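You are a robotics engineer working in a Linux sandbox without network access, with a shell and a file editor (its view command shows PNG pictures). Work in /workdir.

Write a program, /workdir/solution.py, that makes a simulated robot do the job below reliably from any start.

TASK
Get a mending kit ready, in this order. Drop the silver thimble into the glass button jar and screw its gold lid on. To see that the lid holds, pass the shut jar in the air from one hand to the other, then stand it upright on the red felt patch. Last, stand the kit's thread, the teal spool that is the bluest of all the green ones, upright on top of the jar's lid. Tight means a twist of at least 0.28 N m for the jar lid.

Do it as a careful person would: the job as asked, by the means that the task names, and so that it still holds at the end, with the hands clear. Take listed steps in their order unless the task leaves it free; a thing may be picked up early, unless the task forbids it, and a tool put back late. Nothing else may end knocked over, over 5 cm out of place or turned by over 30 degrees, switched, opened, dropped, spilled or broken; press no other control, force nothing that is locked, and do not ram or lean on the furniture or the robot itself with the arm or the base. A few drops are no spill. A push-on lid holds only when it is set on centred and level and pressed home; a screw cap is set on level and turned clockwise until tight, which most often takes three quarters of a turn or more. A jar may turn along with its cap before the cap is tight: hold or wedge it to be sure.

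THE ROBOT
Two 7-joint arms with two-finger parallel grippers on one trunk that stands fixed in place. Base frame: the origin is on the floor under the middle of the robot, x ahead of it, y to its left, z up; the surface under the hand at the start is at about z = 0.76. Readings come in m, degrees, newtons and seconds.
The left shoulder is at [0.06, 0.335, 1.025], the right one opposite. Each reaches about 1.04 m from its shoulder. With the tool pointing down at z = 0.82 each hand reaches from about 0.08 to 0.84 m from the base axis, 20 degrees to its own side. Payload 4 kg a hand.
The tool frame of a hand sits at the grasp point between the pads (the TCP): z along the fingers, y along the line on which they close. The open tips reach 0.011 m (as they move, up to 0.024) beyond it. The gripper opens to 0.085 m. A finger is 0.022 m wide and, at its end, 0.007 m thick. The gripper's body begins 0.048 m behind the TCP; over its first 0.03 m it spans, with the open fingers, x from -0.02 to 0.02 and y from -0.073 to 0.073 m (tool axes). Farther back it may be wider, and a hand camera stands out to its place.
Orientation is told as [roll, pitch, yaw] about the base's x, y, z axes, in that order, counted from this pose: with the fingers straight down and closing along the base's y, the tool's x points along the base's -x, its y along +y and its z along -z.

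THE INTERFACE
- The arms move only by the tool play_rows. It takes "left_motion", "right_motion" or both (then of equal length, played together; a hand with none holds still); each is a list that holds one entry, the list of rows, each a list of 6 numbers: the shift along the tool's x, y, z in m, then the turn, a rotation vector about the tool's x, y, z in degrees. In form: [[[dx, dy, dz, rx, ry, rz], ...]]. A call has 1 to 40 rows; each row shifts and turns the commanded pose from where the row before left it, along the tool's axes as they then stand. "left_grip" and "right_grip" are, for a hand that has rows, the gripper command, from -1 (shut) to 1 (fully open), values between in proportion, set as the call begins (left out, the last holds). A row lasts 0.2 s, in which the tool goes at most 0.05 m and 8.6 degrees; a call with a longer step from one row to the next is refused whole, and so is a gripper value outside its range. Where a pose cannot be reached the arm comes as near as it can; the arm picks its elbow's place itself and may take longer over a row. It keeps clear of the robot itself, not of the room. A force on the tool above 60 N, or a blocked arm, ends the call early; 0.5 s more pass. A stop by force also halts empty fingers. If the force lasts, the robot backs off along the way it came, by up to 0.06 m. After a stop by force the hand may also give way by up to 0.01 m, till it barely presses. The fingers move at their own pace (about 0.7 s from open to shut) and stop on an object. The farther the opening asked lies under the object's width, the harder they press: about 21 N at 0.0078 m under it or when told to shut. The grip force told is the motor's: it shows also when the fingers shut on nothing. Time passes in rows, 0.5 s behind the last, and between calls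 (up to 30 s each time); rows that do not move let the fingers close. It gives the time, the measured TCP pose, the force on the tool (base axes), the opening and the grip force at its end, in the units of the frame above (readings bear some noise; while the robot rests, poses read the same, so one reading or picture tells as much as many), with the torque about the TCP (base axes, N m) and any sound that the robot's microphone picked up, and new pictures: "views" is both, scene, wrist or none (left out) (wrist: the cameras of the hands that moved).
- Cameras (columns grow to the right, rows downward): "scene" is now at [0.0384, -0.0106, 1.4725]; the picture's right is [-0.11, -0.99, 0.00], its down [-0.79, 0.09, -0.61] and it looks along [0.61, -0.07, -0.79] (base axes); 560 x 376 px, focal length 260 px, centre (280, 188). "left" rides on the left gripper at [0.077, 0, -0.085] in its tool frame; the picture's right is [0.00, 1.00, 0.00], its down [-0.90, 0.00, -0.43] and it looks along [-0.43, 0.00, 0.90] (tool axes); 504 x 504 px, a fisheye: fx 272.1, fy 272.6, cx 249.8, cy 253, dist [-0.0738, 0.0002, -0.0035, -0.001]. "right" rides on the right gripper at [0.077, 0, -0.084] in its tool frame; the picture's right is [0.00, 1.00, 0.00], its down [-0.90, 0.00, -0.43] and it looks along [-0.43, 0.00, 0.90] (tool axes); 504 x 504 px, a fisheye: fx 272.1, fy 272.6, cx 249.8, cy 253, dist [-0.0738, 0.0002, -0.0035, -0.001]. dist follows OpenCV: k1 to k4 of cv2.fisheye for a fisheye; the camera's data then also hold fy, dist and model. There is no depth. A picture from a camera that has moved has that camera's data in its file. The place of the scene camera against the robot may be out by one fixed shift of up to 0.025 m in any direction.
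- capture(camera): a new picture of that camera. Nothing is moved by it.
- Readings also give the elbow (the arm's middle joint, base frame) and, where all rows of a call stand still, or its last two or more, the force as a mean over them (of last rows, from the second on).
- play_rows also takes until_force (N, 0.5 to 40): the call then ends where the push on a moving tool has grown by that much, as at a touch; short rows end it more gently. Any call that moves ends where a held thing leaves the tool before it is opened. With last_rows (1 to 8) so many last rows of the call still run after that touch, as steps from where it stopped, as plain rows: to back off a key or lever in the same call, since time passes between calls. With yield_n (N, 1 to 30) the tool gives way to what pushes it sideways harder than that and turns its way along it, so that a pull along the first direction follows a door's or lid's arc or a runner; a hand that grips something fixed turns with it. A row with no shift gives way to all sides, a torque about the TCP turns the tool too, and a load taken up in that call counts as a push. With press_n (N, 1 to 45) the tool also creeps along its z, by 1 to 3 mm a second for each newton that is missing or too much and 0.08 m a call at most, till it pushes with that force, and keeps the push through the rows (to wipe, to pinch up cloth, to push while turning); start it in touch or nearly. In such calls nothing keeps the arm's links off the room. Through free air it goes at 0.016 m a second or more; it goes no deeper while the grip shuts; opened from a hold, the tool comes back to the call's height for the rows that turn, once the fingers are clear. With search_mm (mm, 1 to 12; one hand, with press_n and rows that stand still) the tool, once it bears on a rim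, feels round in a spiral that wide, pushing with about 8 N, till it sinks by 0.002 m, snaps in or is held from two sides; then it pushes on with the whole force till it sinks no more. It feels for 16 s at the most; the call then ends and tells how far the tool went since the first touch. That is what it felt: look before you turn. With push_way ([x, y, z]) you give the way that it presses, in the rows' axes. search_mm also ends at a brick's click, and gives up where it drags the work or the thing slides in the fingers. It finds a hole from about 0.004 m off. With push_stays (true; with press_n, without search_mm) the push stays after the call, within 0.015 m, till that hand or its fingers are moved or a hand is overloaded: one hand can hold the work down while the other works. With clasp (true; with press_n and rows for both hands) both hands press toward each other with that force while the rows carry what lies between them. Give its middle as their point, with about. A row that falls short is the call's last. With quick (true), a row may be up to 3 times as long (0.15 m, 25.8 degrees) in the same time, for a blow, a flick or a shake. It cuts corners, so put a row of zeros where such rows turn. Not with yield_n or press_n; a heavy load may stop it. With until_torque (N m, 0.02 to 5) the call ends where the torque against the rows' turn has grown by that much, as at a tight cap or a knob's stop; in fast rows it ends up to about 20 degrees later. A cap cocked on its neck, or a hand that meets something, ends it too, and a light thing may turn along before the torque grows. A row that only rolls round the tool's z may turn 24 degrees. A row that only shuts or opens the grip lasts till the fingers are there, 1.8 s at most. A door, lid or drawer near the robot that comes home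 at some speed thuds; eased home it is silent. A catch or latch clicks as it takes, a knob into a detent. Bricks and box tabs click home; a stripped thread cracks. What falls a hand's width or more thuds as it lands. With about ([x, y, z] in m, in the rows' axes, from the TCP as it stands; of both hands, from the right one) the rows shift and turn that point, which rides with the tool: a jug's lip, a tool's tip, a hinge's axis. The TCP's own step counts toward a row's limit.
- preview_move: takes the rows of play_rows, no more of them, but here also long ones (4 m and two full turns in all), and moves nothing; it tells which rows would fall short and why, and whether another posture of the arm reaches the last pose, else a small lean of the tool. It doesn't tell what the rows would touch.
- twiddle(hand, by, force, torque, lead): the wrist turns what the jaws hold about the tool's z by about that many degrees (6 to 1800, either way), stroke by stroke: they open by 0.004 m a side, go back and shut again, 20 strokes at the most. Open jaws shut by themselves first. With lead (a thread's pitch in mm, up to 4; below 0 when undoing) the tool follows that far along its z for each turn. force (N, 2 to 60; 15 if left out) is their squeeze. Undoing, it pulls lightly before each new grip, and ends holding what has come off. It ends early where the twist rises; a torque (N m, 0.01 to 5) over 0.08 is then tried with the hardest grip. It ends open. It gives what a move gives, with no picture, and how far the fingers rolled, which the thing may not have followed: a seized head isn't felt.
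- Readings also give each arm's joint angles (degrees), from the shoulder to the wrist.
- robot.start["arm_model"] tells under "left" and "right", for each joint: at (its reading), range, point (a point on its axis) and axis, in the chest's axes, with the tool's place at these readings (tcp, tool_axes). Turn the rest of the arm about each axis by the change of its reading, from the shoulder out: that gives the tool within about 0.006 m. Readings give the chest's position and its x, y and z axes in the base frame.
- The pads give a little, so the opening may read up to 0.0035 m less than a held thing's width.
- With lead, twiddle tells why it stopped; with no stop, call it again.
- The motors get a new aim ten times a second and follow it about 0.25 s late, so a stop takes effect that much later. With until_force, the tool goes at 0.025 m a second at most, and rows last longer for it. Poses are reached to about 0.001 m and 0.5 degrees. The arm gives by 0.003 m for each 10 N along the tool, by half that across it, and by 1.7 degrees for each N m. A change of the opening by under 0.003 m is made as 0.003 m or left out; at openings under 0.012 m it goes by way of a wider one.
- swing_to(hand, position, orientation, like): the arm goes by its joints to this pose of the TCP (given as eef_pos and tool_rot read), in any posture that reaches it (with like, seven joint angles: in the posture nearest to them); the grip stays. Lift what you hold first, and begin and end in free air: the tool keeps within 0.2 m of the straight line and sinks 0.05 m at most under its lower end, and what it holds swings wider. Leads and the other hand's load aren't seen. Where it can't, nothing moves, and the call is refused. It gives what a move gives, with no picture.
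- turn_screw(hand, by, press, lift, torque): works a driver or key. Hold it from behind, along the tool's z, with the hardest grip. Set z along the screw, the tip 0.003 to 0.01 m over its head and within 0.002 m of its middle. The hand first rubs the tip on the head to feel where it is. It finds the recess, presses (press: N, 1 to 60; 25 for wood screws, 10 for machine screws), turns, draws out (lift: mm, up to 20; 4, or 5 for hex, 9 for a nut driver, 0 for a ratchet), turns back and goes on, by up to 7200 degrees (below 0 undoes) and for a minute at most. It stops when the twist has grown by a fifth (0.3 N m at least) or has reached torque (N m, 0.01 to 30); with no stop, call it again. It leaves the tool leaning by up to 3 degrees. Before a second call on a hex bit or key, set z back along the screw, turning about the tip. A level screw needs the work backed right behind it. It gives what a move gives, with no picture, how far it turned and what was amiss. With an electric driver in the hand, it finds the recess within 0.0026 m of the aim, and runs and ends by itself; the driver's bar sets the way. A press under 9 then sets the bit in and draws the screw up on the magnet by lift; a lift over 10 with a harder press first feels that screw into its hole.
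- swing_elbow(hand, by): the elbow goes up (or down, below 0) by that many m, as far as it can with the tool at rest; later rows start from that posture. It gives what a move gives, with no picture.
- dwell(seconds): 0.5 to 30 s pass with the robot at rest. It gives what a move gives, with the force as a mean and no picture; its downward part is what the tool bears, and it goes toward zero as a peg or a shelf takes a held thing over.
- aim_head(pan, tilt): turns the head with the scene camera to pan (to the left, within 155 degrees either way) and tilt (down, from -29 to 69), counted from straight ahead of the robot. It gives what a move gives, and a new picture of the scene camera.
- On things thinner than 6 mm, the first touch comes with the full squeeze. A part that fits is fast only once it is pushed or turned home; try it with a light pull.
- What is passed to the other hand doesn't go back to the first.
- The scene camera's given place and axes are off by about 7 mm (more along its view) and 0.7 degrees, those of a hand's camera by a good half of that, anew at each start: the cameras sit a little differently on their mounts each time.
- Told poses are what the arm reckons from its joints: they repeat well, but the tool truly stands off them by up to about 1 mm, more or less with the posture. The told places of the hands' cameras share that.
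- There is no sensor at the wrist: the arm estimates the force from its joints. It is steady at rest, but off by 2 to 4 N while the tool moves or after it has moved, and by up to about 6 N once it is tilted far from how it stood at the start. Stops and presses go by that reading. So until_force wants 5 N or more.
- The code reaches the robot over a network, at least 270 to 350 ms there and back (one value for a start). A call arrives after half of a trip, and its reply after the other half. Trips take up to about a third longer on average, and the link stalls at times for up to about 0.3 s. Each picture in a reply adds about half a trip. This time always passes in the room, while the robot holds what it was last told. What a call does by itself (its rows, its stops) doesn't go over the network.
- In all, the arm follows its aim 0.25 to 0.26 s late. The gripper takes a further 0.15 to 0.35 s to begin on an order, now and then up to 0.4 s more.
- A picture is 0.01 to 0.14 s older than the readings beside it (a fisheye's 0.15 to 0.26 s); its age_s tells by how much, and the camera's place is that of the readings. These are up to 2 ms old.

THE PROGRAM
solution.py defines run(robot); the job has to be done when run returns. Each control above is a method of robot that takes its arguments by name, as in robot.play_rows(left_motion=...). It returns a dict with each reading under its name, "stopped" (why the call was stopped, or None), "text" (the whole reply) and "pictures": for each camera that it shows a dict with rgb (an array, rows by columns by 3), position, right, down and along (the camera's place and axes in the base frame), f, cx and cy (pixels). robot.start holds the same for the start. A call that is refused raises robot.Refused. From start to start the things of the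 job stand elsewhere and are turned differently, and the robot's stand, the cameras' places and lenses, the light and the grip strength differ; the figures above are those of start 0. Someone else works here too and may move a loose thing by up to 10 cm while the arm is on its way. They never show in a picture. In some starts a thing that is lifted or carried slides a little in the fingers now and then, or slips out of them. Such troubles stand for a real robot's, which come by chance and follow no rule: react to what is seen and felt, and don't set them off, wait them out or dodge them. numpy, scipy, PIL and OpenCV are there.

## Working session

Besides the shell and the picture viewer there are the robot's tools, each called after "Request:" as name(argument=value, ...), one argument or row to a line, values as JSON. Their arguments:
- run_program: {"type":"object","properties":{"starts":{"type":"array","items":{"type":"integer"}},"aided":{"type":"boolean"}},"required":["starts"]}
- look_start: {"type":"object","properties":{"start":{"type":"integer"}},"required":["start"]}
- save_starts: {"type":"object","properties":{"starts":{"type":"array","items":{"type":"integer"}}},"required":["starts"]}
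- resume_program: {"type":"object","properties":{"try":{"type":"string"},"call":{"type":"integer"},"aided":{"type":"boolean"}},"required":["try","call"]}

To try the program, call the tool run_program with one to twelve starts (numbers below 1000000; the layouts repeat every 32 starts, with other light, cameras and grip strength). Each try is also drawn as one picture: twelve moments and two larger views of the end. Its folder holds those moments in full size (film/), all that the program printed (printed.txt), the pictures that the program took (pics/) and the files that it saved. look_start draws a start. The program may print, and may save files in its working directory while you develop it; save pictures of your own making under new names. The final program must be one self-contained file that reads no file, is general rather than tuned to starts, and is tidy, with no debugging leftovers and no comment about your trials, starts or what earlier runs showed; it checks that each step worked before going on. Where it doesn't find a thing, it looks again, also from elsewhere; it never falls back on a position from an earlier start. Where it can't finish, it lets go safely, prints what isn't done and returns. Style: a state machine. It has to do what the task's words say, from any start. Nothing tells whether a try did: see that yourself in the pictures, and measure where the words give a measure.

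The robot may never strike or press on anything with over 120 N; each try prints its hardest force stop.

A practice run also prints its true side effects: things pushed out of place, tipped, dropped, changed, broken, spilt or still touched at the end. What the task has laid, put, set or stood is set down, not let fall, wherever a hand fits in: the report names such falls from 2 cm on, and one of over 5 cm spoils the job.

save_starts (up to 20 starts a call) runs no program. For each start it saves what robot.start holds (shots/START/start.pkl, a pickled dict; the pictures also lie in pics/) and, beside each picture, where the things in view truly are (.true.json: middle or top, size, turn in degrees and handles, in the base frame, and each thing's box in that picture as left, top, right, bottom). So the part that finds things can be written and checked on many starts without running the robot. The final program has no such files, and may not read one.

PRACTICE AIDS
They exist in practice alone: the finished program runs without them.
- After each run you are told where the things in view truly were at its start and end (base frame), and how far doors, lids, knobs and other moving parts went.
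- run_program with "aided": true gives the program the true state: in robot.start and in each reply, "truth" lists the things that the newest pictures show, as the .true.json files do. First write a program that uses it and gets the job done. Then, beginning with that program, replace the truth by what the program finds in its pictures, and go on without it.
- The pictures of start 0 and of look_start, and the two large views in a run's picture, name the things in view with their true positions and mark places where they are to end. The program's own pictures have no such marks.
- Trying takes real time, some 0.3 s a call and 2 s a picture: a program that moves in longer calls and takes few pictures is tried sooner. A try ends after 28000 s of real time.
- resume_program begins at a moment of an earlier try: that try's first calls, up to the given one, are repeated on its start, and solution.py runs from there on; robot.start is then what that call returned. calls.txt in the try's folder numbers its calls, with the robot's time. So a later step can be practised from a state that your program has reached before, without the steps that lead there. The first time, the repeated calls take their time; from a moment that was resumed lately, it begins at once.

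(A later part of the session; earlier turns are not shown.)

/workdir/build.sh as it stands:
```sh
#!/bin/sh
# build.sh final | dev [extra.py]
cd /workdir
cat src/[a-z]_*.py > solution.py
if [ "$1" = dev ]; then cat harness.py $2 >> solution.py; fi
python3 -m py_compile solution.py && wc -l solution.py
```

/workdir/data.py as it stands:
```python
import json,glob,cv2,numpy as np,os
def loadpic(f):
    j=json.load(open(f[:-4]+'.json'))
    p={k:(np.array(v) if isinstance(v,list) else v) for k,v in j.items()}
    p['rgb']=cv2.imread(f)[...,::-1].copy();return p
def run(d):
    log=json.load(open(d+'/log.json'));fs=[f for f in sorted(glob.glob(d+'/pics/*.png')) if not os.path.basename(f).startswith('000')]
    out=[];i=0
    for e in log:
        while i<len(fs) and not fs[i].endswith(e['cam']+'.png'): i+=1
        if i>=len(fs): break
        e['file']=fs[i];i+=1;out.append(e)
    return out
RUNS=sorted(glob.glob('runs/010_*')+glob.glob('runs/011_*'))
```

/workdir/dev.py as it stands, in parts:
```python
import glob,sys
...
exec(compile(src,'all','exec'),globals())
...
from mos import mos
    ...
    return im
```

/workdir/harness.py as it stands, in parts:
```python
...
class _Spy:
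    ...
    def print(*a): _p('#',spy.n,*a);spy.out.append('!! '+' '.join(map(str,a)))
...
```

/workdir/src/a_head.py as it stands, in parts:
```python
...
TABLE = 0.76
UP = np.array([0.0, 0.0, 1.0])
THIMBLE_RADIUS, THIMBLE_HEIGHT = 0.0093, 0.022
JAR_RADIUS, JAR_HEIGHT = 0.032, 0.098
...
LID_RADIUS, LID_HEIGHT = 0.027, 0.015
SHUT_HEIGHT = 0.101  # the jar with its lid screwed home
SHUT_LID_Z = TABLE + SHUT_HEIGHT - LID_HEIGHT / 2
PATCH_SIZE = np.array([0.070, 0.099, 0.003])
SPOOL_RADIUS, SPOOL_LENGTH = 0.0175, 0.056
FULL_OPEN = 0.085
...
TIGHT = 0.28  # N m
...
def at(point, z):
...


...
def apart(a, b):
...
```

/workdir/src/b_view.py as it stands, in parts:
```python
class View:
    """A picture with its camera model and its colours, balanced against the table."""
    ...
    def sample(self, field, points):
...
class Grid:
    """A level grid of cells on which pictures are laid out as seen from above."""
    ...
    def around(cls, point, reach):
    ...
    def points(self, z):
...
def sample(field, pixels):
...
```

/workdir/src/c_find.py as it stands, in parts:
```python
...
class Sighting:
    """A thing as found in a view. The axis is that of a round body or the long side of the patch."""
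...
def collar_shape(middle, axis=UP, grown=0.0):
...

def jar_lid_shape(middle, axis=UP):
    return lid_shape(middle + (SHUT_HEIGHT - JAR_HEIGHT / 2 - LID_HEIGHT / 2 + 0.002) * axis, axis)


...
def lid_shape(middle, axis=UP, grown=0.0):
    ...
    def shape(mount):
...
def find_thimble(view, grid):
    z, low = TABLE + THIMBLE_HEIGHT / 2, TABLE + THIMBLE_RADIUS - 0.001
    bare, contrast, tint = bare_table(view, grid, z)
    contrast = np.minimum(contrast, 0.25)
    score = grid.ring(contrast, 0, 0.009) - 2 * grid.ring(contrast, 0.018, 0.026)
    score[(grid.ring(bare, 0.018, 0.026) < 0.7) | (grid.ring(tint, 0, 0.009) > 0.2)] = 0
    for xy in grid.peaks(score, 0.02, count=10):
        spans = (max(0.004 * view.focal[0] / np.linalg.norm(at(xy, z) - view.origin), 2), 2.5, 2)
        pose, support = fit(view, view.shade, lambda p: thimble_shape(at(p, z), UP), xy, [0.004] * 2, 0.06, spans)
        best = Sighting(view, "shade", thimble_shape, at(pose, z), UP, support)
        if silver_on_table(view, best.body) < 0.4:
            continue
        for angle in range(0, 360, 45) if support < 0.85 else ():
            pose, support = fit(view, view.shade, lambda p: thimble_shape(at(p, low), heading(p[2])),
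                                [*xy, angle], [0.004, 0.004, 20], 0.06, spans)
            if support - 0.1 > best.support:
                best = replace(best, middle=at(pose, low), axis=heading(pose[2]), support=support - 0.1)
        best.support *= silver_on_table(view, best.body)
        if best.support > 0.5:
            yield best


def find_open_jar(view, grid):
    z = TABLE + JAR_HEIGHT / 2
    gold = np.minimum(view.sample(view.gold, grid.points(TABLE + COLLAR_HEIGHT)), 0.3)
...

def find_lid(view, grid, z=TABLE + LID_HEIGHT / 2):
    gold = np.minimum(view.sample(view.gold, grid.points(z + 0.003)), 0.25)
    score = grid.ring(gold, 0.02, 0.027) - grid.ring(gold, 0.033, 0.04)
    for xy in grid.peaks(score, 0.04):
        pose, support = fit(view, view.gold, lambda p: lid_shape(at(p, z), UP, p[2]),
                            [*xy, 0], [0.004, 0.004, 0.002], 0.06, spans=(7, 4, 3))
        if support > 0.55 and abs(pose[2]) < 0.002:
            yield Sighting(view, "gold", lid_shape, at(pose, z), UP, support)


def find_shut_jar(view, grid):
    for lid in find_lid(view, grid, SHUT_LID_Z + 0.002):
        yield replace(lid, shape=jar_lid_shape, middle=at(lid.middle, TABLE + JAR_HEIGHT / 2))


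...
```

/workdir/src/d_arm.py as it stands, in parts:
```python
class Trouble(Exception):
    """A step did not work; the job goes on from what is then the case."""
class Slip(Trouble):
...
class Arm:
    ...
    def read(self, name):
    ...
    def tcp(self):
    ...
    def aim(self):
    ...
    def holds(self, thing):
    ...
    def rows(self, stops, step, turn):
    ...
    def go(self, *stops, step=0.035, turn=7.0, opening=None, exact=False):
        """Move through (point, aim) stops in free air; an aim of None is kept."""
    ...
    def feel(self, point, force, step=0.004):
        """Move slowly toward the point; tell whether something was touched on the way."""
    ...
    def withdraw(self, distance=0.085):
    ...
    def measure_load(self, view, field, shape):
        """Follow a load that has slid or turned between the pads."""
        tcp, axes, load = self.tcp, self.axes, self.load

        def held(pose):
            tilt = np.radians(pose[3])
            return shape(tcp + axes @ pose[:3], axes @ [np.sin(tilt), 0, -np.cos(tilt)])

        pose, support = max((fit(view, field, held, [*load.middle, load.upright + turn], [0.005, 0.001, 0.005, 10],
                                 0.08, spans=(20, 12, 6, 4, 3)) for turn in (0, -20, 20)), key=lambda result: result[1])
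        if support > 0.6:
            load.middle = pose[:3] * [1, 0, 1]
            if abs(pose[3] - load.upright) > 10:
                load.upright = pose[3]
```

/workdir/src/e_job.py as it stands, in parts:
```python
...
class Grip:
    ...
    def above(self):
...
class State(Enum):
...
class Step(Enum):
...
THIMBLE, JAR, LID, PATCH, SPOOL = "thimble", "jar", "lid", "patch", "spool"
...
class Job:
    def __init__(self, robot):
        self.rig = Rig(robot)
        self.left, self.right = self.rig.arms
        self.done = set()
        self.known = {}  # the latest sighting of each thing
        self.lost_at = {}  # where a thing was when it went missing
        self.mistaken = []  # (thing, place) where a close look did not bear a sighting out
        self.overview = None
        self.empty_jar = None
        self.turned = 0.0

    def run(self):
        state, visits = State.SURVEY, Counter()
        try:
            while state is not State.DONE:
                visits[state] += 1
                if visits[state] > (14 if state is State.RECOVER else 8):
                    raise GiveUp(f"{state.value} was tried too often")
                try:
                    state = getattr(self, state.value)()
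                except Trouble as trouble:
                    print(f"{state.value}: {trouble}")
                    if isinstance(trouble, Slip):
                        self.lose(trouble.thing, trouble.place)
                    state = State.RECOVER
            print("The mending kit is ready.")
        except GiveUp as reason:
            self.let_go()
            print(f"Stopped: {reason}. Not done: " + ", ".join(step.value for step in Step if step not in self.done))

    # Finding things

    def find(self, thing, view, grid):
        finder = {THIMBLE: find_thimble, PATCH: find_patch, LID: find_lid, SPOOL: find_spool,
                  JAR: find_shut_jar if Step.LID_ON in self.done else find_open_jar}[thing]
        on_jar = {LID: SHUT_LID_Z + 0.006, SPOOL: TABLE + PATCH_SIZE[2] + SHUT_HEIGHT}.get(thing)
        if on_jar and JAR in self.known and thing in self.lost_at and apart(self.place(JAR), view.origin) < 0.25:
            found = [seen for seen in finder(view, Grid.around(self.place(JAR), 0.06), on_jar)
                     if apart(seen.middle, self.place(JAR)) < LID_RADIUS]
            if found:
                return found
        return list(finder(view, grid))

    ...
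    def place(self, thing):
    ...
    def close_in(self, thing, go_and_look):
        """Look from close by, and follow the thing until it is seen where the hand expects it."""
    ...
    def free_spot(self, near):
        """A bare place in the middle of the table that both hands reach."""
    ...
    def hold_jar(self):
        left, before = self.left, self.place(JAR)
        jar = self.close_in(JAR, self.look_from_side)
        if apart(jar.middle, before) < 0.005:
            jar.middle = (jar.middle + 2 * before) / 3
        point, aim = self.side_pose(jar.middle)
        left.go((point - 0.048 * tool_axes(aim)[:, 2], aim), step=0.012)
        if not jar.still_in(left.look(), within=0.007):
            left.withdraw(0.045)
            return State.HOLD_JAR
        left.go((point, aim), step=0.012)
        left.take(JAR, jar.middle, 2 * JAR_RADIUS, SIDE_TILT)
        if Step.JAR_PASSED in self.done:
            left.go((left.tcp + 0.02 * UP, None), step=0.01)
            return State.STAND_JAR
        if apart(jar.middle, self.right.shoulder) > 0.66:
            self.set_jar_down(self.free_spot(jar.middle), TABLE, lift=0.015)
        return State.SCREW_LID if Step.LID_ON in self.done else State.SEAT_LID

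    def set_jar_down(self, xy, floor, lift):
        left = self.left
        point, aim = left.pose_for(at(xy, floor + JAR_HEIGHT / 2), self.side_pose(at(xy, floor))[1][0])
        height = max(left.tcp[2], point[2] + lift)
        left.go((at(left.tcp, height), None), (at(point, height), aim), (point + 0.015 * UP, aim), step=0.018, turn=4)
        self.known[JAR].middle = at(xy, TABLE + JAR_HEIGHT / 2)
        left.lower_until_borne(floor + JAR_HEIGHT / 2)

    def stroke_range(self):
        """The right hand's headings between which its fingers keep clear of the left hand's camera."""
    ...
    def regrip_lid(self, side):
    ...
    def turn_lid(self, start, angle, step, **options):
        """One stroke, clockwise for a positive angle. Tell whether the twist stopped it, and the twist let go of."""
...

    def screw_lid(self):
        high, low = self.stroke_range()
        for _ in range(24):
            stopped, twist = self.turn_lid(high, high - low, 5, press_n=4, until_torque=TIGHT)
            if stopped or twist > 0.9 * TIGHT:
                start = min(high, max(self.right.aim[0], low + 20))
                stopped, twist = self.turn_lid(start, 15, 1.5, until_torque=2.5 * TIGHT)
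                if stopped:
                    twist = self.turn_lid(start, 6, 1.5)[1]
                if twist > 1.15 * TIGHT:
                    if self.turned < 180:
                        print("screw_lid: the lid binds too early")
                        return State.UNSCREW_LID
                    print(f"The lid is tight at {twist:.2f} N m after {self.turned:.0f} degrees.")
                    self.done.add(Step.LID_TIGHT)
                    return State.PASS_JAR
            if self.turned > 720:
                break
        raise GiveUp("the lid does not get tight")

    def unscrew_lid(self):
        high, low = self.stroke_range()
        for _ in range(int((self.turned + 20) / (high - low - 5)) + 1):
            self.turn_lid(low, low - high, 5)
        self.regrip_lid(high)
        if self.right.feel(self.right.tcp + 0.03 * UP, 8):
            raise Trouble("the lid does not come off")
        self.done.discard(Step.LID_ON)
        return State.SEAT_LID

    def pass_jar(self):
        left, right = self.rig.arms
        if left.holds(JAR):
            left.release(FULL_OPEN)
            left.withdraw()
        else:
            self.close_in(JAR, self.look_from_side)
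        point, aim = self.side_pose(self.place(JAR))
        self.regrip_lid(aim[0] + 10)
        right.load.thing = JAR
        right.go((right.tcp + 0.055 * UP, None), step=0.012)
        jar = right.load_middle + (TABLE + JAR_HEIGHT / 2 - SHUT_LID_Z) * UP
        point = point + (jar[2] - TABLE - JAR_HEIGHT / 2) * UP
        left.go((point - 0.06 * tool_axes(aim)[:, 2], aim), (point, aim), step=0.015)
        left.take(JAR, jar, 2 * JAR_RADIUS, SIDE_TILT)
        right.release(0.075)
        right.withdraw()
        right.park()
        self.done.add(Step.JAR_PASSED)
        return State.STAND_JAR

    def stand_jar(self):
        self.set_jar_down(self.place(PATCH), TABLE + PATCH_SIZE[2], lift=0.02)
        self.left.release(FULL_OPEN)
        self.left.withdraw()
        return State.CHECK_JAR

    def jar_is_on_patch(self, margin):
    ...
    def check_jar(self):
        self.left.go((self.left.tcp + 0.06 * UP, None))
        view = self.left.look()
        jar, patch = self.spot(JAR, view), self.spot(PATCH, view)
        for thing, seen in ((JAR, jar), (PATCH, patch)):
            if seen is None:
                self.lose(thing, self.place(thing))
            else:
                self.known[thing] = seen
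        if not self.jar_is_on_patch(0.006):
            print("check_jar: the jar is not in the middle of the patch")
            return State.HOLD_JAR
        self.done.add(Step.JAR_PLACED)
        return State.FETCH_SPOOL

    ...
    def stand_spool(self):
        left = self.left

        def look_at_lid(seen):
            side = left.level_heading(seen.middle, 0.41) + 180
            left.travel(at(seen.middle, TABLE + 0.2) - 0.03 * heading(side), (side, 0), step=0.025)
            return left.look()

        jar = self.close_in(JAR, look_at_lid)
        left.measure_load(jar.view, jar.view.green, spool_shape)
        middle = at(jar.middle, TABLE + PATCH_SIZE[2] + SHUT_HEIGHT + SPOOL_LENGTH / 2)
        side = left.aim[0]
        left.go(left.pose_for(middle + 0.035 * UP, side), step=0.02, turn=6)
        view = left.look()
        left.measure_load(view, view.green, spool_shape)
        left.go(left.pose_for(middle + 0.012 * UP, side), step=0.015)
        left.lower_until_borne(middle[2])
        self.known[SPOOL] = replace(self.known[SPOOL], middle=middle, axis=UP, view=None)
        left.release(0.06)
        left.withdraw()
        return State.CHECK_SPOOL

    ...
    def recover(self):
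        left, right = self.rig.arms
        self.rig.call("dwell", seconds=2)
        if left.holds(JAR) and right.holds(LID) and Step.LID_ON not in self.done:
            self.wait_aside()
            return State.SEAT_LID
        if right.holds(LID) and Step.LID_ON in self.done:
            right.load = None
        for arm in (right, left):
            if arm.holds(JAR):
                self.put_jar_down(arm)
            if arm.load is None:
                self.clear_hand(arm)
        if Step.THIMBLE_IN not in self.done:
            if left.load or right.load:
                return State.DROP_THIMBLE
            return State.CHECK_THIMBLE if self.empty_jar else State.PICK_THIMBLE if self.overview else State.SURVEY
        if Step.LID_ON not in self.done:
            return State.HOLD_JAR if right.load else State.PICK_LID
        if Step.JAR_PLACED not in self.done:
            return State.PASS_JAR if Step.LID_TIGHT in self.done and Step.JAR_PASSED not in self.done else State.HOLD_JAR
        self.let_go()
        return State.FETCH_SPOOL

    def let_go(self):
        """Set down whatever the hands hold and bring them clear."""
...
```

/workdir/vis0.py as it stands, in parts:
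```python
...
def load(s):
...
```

```bash
cd /workdir && python3 - <<'E'
def sub(p,pairs):
    s=open(p).read()
    for a,b in pairs:
        assert s.count(a)==1,(p,a,s.count(a))
        s=s.replace(a,b)
    open(p,'w').write(s)
s=open('src/e_job.py').read()
old=s[s.index('    def screw_lid(self'):s.index('    def pass_jar(self)')]
sub('src/e_job.py',[(old,'''    def screw_lid(self):
        """Long strokes until the lid is snug, then short ones, each with its twist measured at rest."""
        high, low = self.stroke_range()
        stopped, twist = False, 0.0
        for _ in range(30):
            before = twist
            if stopped or twist > TIGHT / 2:
                stopped, twist = self.turn_lid(min(high, max(self.right.aim[0], low + 12)), 7.5, 1.5)
            else:
                stopped, twist = self.turn_lid(high, high - low, 5, press_n=4, until_torque=TIGHT)
            if twist > 1.6 * TIGHT or min(twist, before) > TIGHT:
                if self.turned < 180:
                    break
                print(f"The lid is tight at {twist:.2f} N m.")
                self.done.add(Step.LID_TIGHT)
                return State.PASS_JAR
            if self.turned > 540:
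                break
        print(f"screw_lid: the lid does not run true after {self.turned:.0f} degrees")
        return State.UNSCREW_LID

    def unscrew_lid(self):
        high, low = self.stroke_range()
        for _ in range(int(np.clip(self.turned + 30, 0, 330) / (high - low)) + 1):
            self.turn_lid(low, low - high, 5)
        self.regrip_lid(high)
        if self.right.feel(self.right.tcp + 0.03 * UP, 8):
            raise Trouble("the lid does not come off")
        self.done.discard(Step.LID_ON)
        return State.SEAT_LID

'''),
('''        finder = {THIMBLE: find_thimble, PATCH: find_patch, LID: find_lid, SPOOL: find_spool,
                  JAR: find_shut_jar if Step.LID_ON in self.done else find_open_jar}[thing]
''','''        if thing == JAR and Step.LID_ON in self.done:
            return list(find_shut_jar(view, grid, PATCH_TOP if Step.JAR_PASSED in self.done else TABLE))
        finder = {THIMBLE: find_thimble, PATCH: find_patch, LID: find_lid, SPOOL: find_spool, JAR: find_open_jar}[thing]
'''),
('SPOOL: TABLE + PATCH_SIZE[2] + SHUT_HEIGHT}','SPOOL: PATCH_TOP + SHUT_HEIGHT}'),
('self.place(PATCH), TABLE + PATCH_SIZE[2], lift=0.02)','self.place(PATCH), PATCH_TOP)'),
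('TABLE + PATCH_SIZE[2] + SHUT_HEIGHT + SPOOL_LENGTH / 2)','PATCH_TOP + SHUT_HEIGHT + SPOOL_LENGTH / 2)'),
('self.free_spot(jar.middle), TABLE, lift=0.015)','self.free_spot(jar.middle), TABLE)'),
('def set_jar_down(self, xy, floor, lift):','def set_jar_down(self, xy, floor):'),
('''        height = max(left.tcp[2], point[2] + lift)
        left.go((at(left.tcp, height), None), (at(point, height), aim), (point + 0.015 * UP, aim), step=0.018, turn=4)
''','''        above = point + 0.016 * UP
        left.go((at(left.tcp, above[2]), None), (above, aim), step=0.018, turn=4)
'''),
('''        if Step.JAR_PASSED in self.done:
            left.go((left.tcp + 0.02 * UP, None), step=0.01)
            return State.STAND_JAR
''','''        if Step.JAR_PASSED in self.done:
            return State.STAND_JAR
'''),
('''        jar = self.close_in(JAR, look_at_lid)
''','''        jar = self.close_in(JAR, look_at_lid)
        if not self.jar_is_on_patch(0.012):
            self.done.discard(Step.JAR_PLACED)
            raise Trouble("the jar has left the middle of the patch")
'''),
('''        if Step.JAR_PLACED not in self.done:
            return State.PASS_JAR if Step.LID_TIGHT in self.done and Step.JAR_PASSED not in self.done else State.HOLD_JAR
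        self.let_go()
        return State.FETCH_SPOOL
''','''        self.let_go()
        if Step.LID_TIGHT in self.done and Step.JAR_PASSED not in self.done:
            return State.PASS_JAR
        return State.FETCH_SPOOL if Step.JAR_PLACED in self.done else State.HOLD_JAR
'''),
('''                except Trouble as trouble:
                    print(f"{state.value}: {trouble}")
''','''                except (Trouble, ValueError, cv2.error) as trouble:
                    print(f"{state.value}: {trouble}")
'''),
])
sub('src/a_head.py',[('''SPOOL_RADIUS, SPOOL''','''PATCH_TOP = TABLE + PATCH_SIZE[2]
SPOOL_RADIUS, SPOOL''')])
sub('src/c_find.py',[
('''def jar_lid_shape(middle, axis=UP):
    return lid_shape(middle + (SHUT_HEIGHT - JAR_HEIGHT / 2 - LID_HEIGHT / 2 + 0.002) * axis, axis)
''','''def cap_shape(middle, axis=UP, grown=0.0):
    """The lid and the collar of the shut jar."""
    lid = lid_shape(middle + (SHUT_HEIGHT - JAR_HEIGHT / 2 - LID_HEIGHT / 2) * axis, axis, grown)
    return np.vstack([lid, collar_shape(middle - 0.001 * axis, axis, grown + 0.001)])
'''),
('''def find_lid(view, grid, z=TABLE + LID_HEIGHT / 2):
    gold = np.minimum(view.sample(view.gold, grid.points(z + 0.003)), 0.25)
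''','''def find_lid(view, grid, z=TABLE + LID_HEIGHT / 2, shape=lid_shape):
    top = shape(np.array([0, 0, z]))[:, 2].max()
    gold = np.minimum(view.sample(view.gold, grid.points(top - 0.003)), 0.25)
'''),
('lambda p: lid_shape(at(p, z), UP, p[2]),','lambda p: shape(at(p, z), UP, p[2]),'),
('yield Sighting(view, "gold", lid_shape, at(pose, z), UP, support)','yield Sighting(view, "gold", shape, at(pose, z), UP, support)'),
('''def find_shut_jar(view, grid):
    for lid in find_lid(view, grid, SHUT_LID_Z + 0.002):
        yield replace(lid, shape=jar_lid_shape, middle=at(lid.middle, TABLE + JAR_HEIGHT / 2))
''','''def find_shut_jar(view, grid, floor):
    return find_lid(view, grid, floor + JAR_HEIGHT / 2, cap_shape)
'''),
('''        spans = (max(0.004 * view.focal[0] / np.linalg.norm(at(xy, z) - view.origin), 2), 2.5, 2)
''','''        pixels = view.focal[0] / np.linalg.norm(at(xy, z) - view.origin)
        spans = (max(0.004 * pixels, 2), 2.5, 2)
'''),
('''        if best.support > 0.5:
            yield best


def find_open''','''        if best.support > 0.5:
            best.support *= min(2 * THIMBLE_RADIUS * pixels / 11, 1)  # from afar any small metal part looks alike
            yield best


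def find_open'''),
])
sub('src/d_arm.py',[('''            load.middle = pose[:3] * [1, 0, 1]
''','''            slide = pose[:3] * [1, 0, 1] - load.middle
            load.middle = load.middle + (slide if np.linalg.norm(slide) > 0.003 else slide / 2)
''')])
E
cat > t10.py <<'E'
from dev import *
import glob
out={}
for d in sorted(glob.glob('runs/013_*')+glob.glob('runs/014_*')):
    seen=set()
    for e in runlog(d):
        if e['tag'] not in('check_jar','stand_spool','pass_jar') or (e['tag'] in seen and e['tag']!='pass_jar'): continue
        seen.add(e['tag'])
        v=View(loadpic(e['file']),np.array(e['mount']));t=np.array(e['truth']['button jar']['centre'])
        f=list(find_shut_jar(v,Grid.around(t,0.1),TABLE if e['tag']=='pass_jar' else PATCH_TOP))
        s=max(f,key=lambda s:s.support,default=None)
        out.setdefault(e['tag'],[]).append([*((s.middle-t)[:2]*1e3),s.support] if s else [99,99,0])
for k,v in out.items(): print(k,len(v));print(np.round(np.array(v).T,1))
E
python3 t10.py
```

```text
check_jar 20
[[-0.4  0.3 -0.7 -1.8 -1.  -2.1 -1.1  0.5 -1.8 -1.   0.4  0.7  2.6  1.2  0.5 -0.8  0.1 -2.   0.4 -0. ]
 [ 3.4  1.6  0.3  3.  -0.5  0.6  0.6 -1.2  2.5  0.6  3.4 -1.1  0.3 -0.9  0.   2.2 -0.   1.   0.3  0.7]
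 [ 1.   1.   1.   1.   0.9  1.   1.   1.   1.   1.   1.   1.   1.   1.   1.   1.   1.   1.   1.   1. ]]
stand_spool 20
[[ 1.   0.5  1.6  1.4 -0.8  1.7  1.7  0.2  2.   0.3  0.4  0.8 -0.3  0.2  0.6 -0.1  0.2  0.9  2.3  0.3]
 [-0.1  0.3  0.3 -2.  -0.3 -1.3 -1.5 -0.7 -2.4 -0.9 -1.7  0.8 -0.2 -0.5 -0.9 -0.3 -0.9 -1.  -0.7 -1.1]
 [ 0.9  0.9  0.9  1.   0.9  0.8  0.8  0.9  0.8  0.8  0.9  1.   0.9  1.   0.8  0.9  0.6  0.7  1.   0.8]]
pass_jar 2
[[-0.8 -1.9]
 [-0.3  5.9]
 [ 1.   0.9]]
```

```bash
cd /workdir && cat > sub.py <<'E'
def sub(p,pairs):
    s=open(p).read()
    for a,b in pairs:
        assert s.count(a)==1,(p,a,s.count(a))
        s=s.replace(a,b)
    open(p,'w').write(s)
def between(p,a,b):
    s=open(p).read();i=s.index(a);return s[i:s.index(b,i)]
E
python3 - <<'E'
from sub import *
sub('src/e_job.py',[
('''        if apart(jar.middle, before) < 0.005:
            jar.middle = (jar.middle + 2 * before) / 3
''','''        if apart(jar.middle, before) < 0.008:  # the look from above tells the distance better
            jar.middle[:2] = (jar.middle[:2] + 2 * before[:2]) / 3
'''),
('''        return State.SCREW_LID if Step.LID_ON in self.done else State.SEAT_LID
''','''        if Step.LID_TIGHT in self.done:
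            return State.PASS_JAR
        return State.SCREW_LID if Step.LID_ON in self.done else State.SEAT_LID
'''),
('''        if left.holds(JAR):
            left.release(FULL_OPEN)
            left.withdraw()
        else:
            self.close_in(JAR, self.look_from_side)
''','''        left.release(FULL_OPEN)
        left.withdraw()
'''),
('''        if Step.LID_TIGHT in self.done and Step.JAR_PASSED not in self.done:
            return State.PASS_JAR
''',''),
('if not self.jar_is_on_patch(0.006):','if not self.jar_is_on_patch(0.006 if self.visits[State.CHECK_JAR] == 1 else 0.012):'),
('if not self.jar_is_on_patch(0.012):','if not self.jar_is_on_patch(0.018):'),
('''        self.turned = 0.0

    def run(self):
        state, visits = State.SURVEY, Counter()
''','''        self.turned = 0.0
        self.visits = Counter()

    def run(self):
        state = State.SURVEY
'''),
('                visits[state] += 1\n                if visits[state]','                self.visits[state] += 1\n                if self.visits[state]'),
])
E
cat > ex4.py <<'E'

import os as _os
# (state, n-th loaded move in it, fraction of its rows) at which the harness opens the fingers
_SCN=[('tumble',),('miss',),('seat_lid',1,-2),('seat_lid',1,-4),('unscrew',),('stand_jar',1,0.5),
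      ('fetch_spool',1,0.4),('stand_spool',1,-3),('stand_spool',2,0.6),('fetch_spool',2,0.3),('stand_spool',1,0.4),('seat_lid',2,0.3)]
def _SETUP(job,spy):
    scn=None
    try:
        _os.makedirs('/tmp/scn',exist_ok=True)
        for i in range(100):
            try: _os.close(_os.open(f'/tmp/scn/{i}',_os.O_CREAT|_os.O_EXCL));scn=_SCN[i%len(_SCN)];break
            except FileExistsError: pass
    except OSError: pass
    scn=scn or _SCN[int(spy.start['pictures']['scene']['rgb'].sum())%len(_SCN)]
    print('SCENARIO',scn,_os.getcwd())
    st=dict(n=0,done=False)
    def drop(arm,rows):
        spy.play_rows(**{arm.side+'_motion':[[[float(v) for v in r] for r in rows]],arm.side+'_grip':float(min(2*(arm.width+0.016)/FULL_OPEN-1,1))})
        Arm.play(arm,[[0]*6],0)
        if arm.load:
            t,arm.load=arm.load.thing,None
            raise Slip(t,arm.tcp)
    for arm in job.rig.arms:
        def play(rows,opening=None,arm=arm,**o):
            if not st['done'] and arm.load and np.abs(rows).sum()>0.01:
                if scn[0]=='tumble' and spy.state=='drop_thimble':
                    st['done']=True;Arm.play(arm,[[0,0,0,0,-7,0]]*10);drop(arm,[[0]*6])
                if scn[0]==spy.state and not o:
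                    st['n']+=1
                    if st['n']==scn[1]:
                        st['done']=True;k=max(1,int(len(rows)*scn[2]) if scn[2]>0 else len(rows)+scn[2]);Arm.play(arm,rows[:k]);drop(arm,[[0]*6])
            return Arm.play(arm,rows,opening,**o)
        arm.play=play
        def release(opening,arm=arm):
            if scn[0]=='miss' and not st['done'] and arm.holds(THIMBLE):
                st['done']=True;Arm.play(arm,[[0,0.028,0,0,0,0]]*2)
            Arm.release(arm,opening)
        arm.release=release
    f=job.screw_lid
    def screw():
        r=f()
        if scn[0]=='unscrew' and not st['done']: st['done']=True;job.done.discard(Step.LID_TIGHT);return State.UNSCREW_LID
        return r
    job.screw_lid=screw
E
rm -rf /tmp/scn; ./build.sh dev ex4.py
```

```text
1424 solution.py
```

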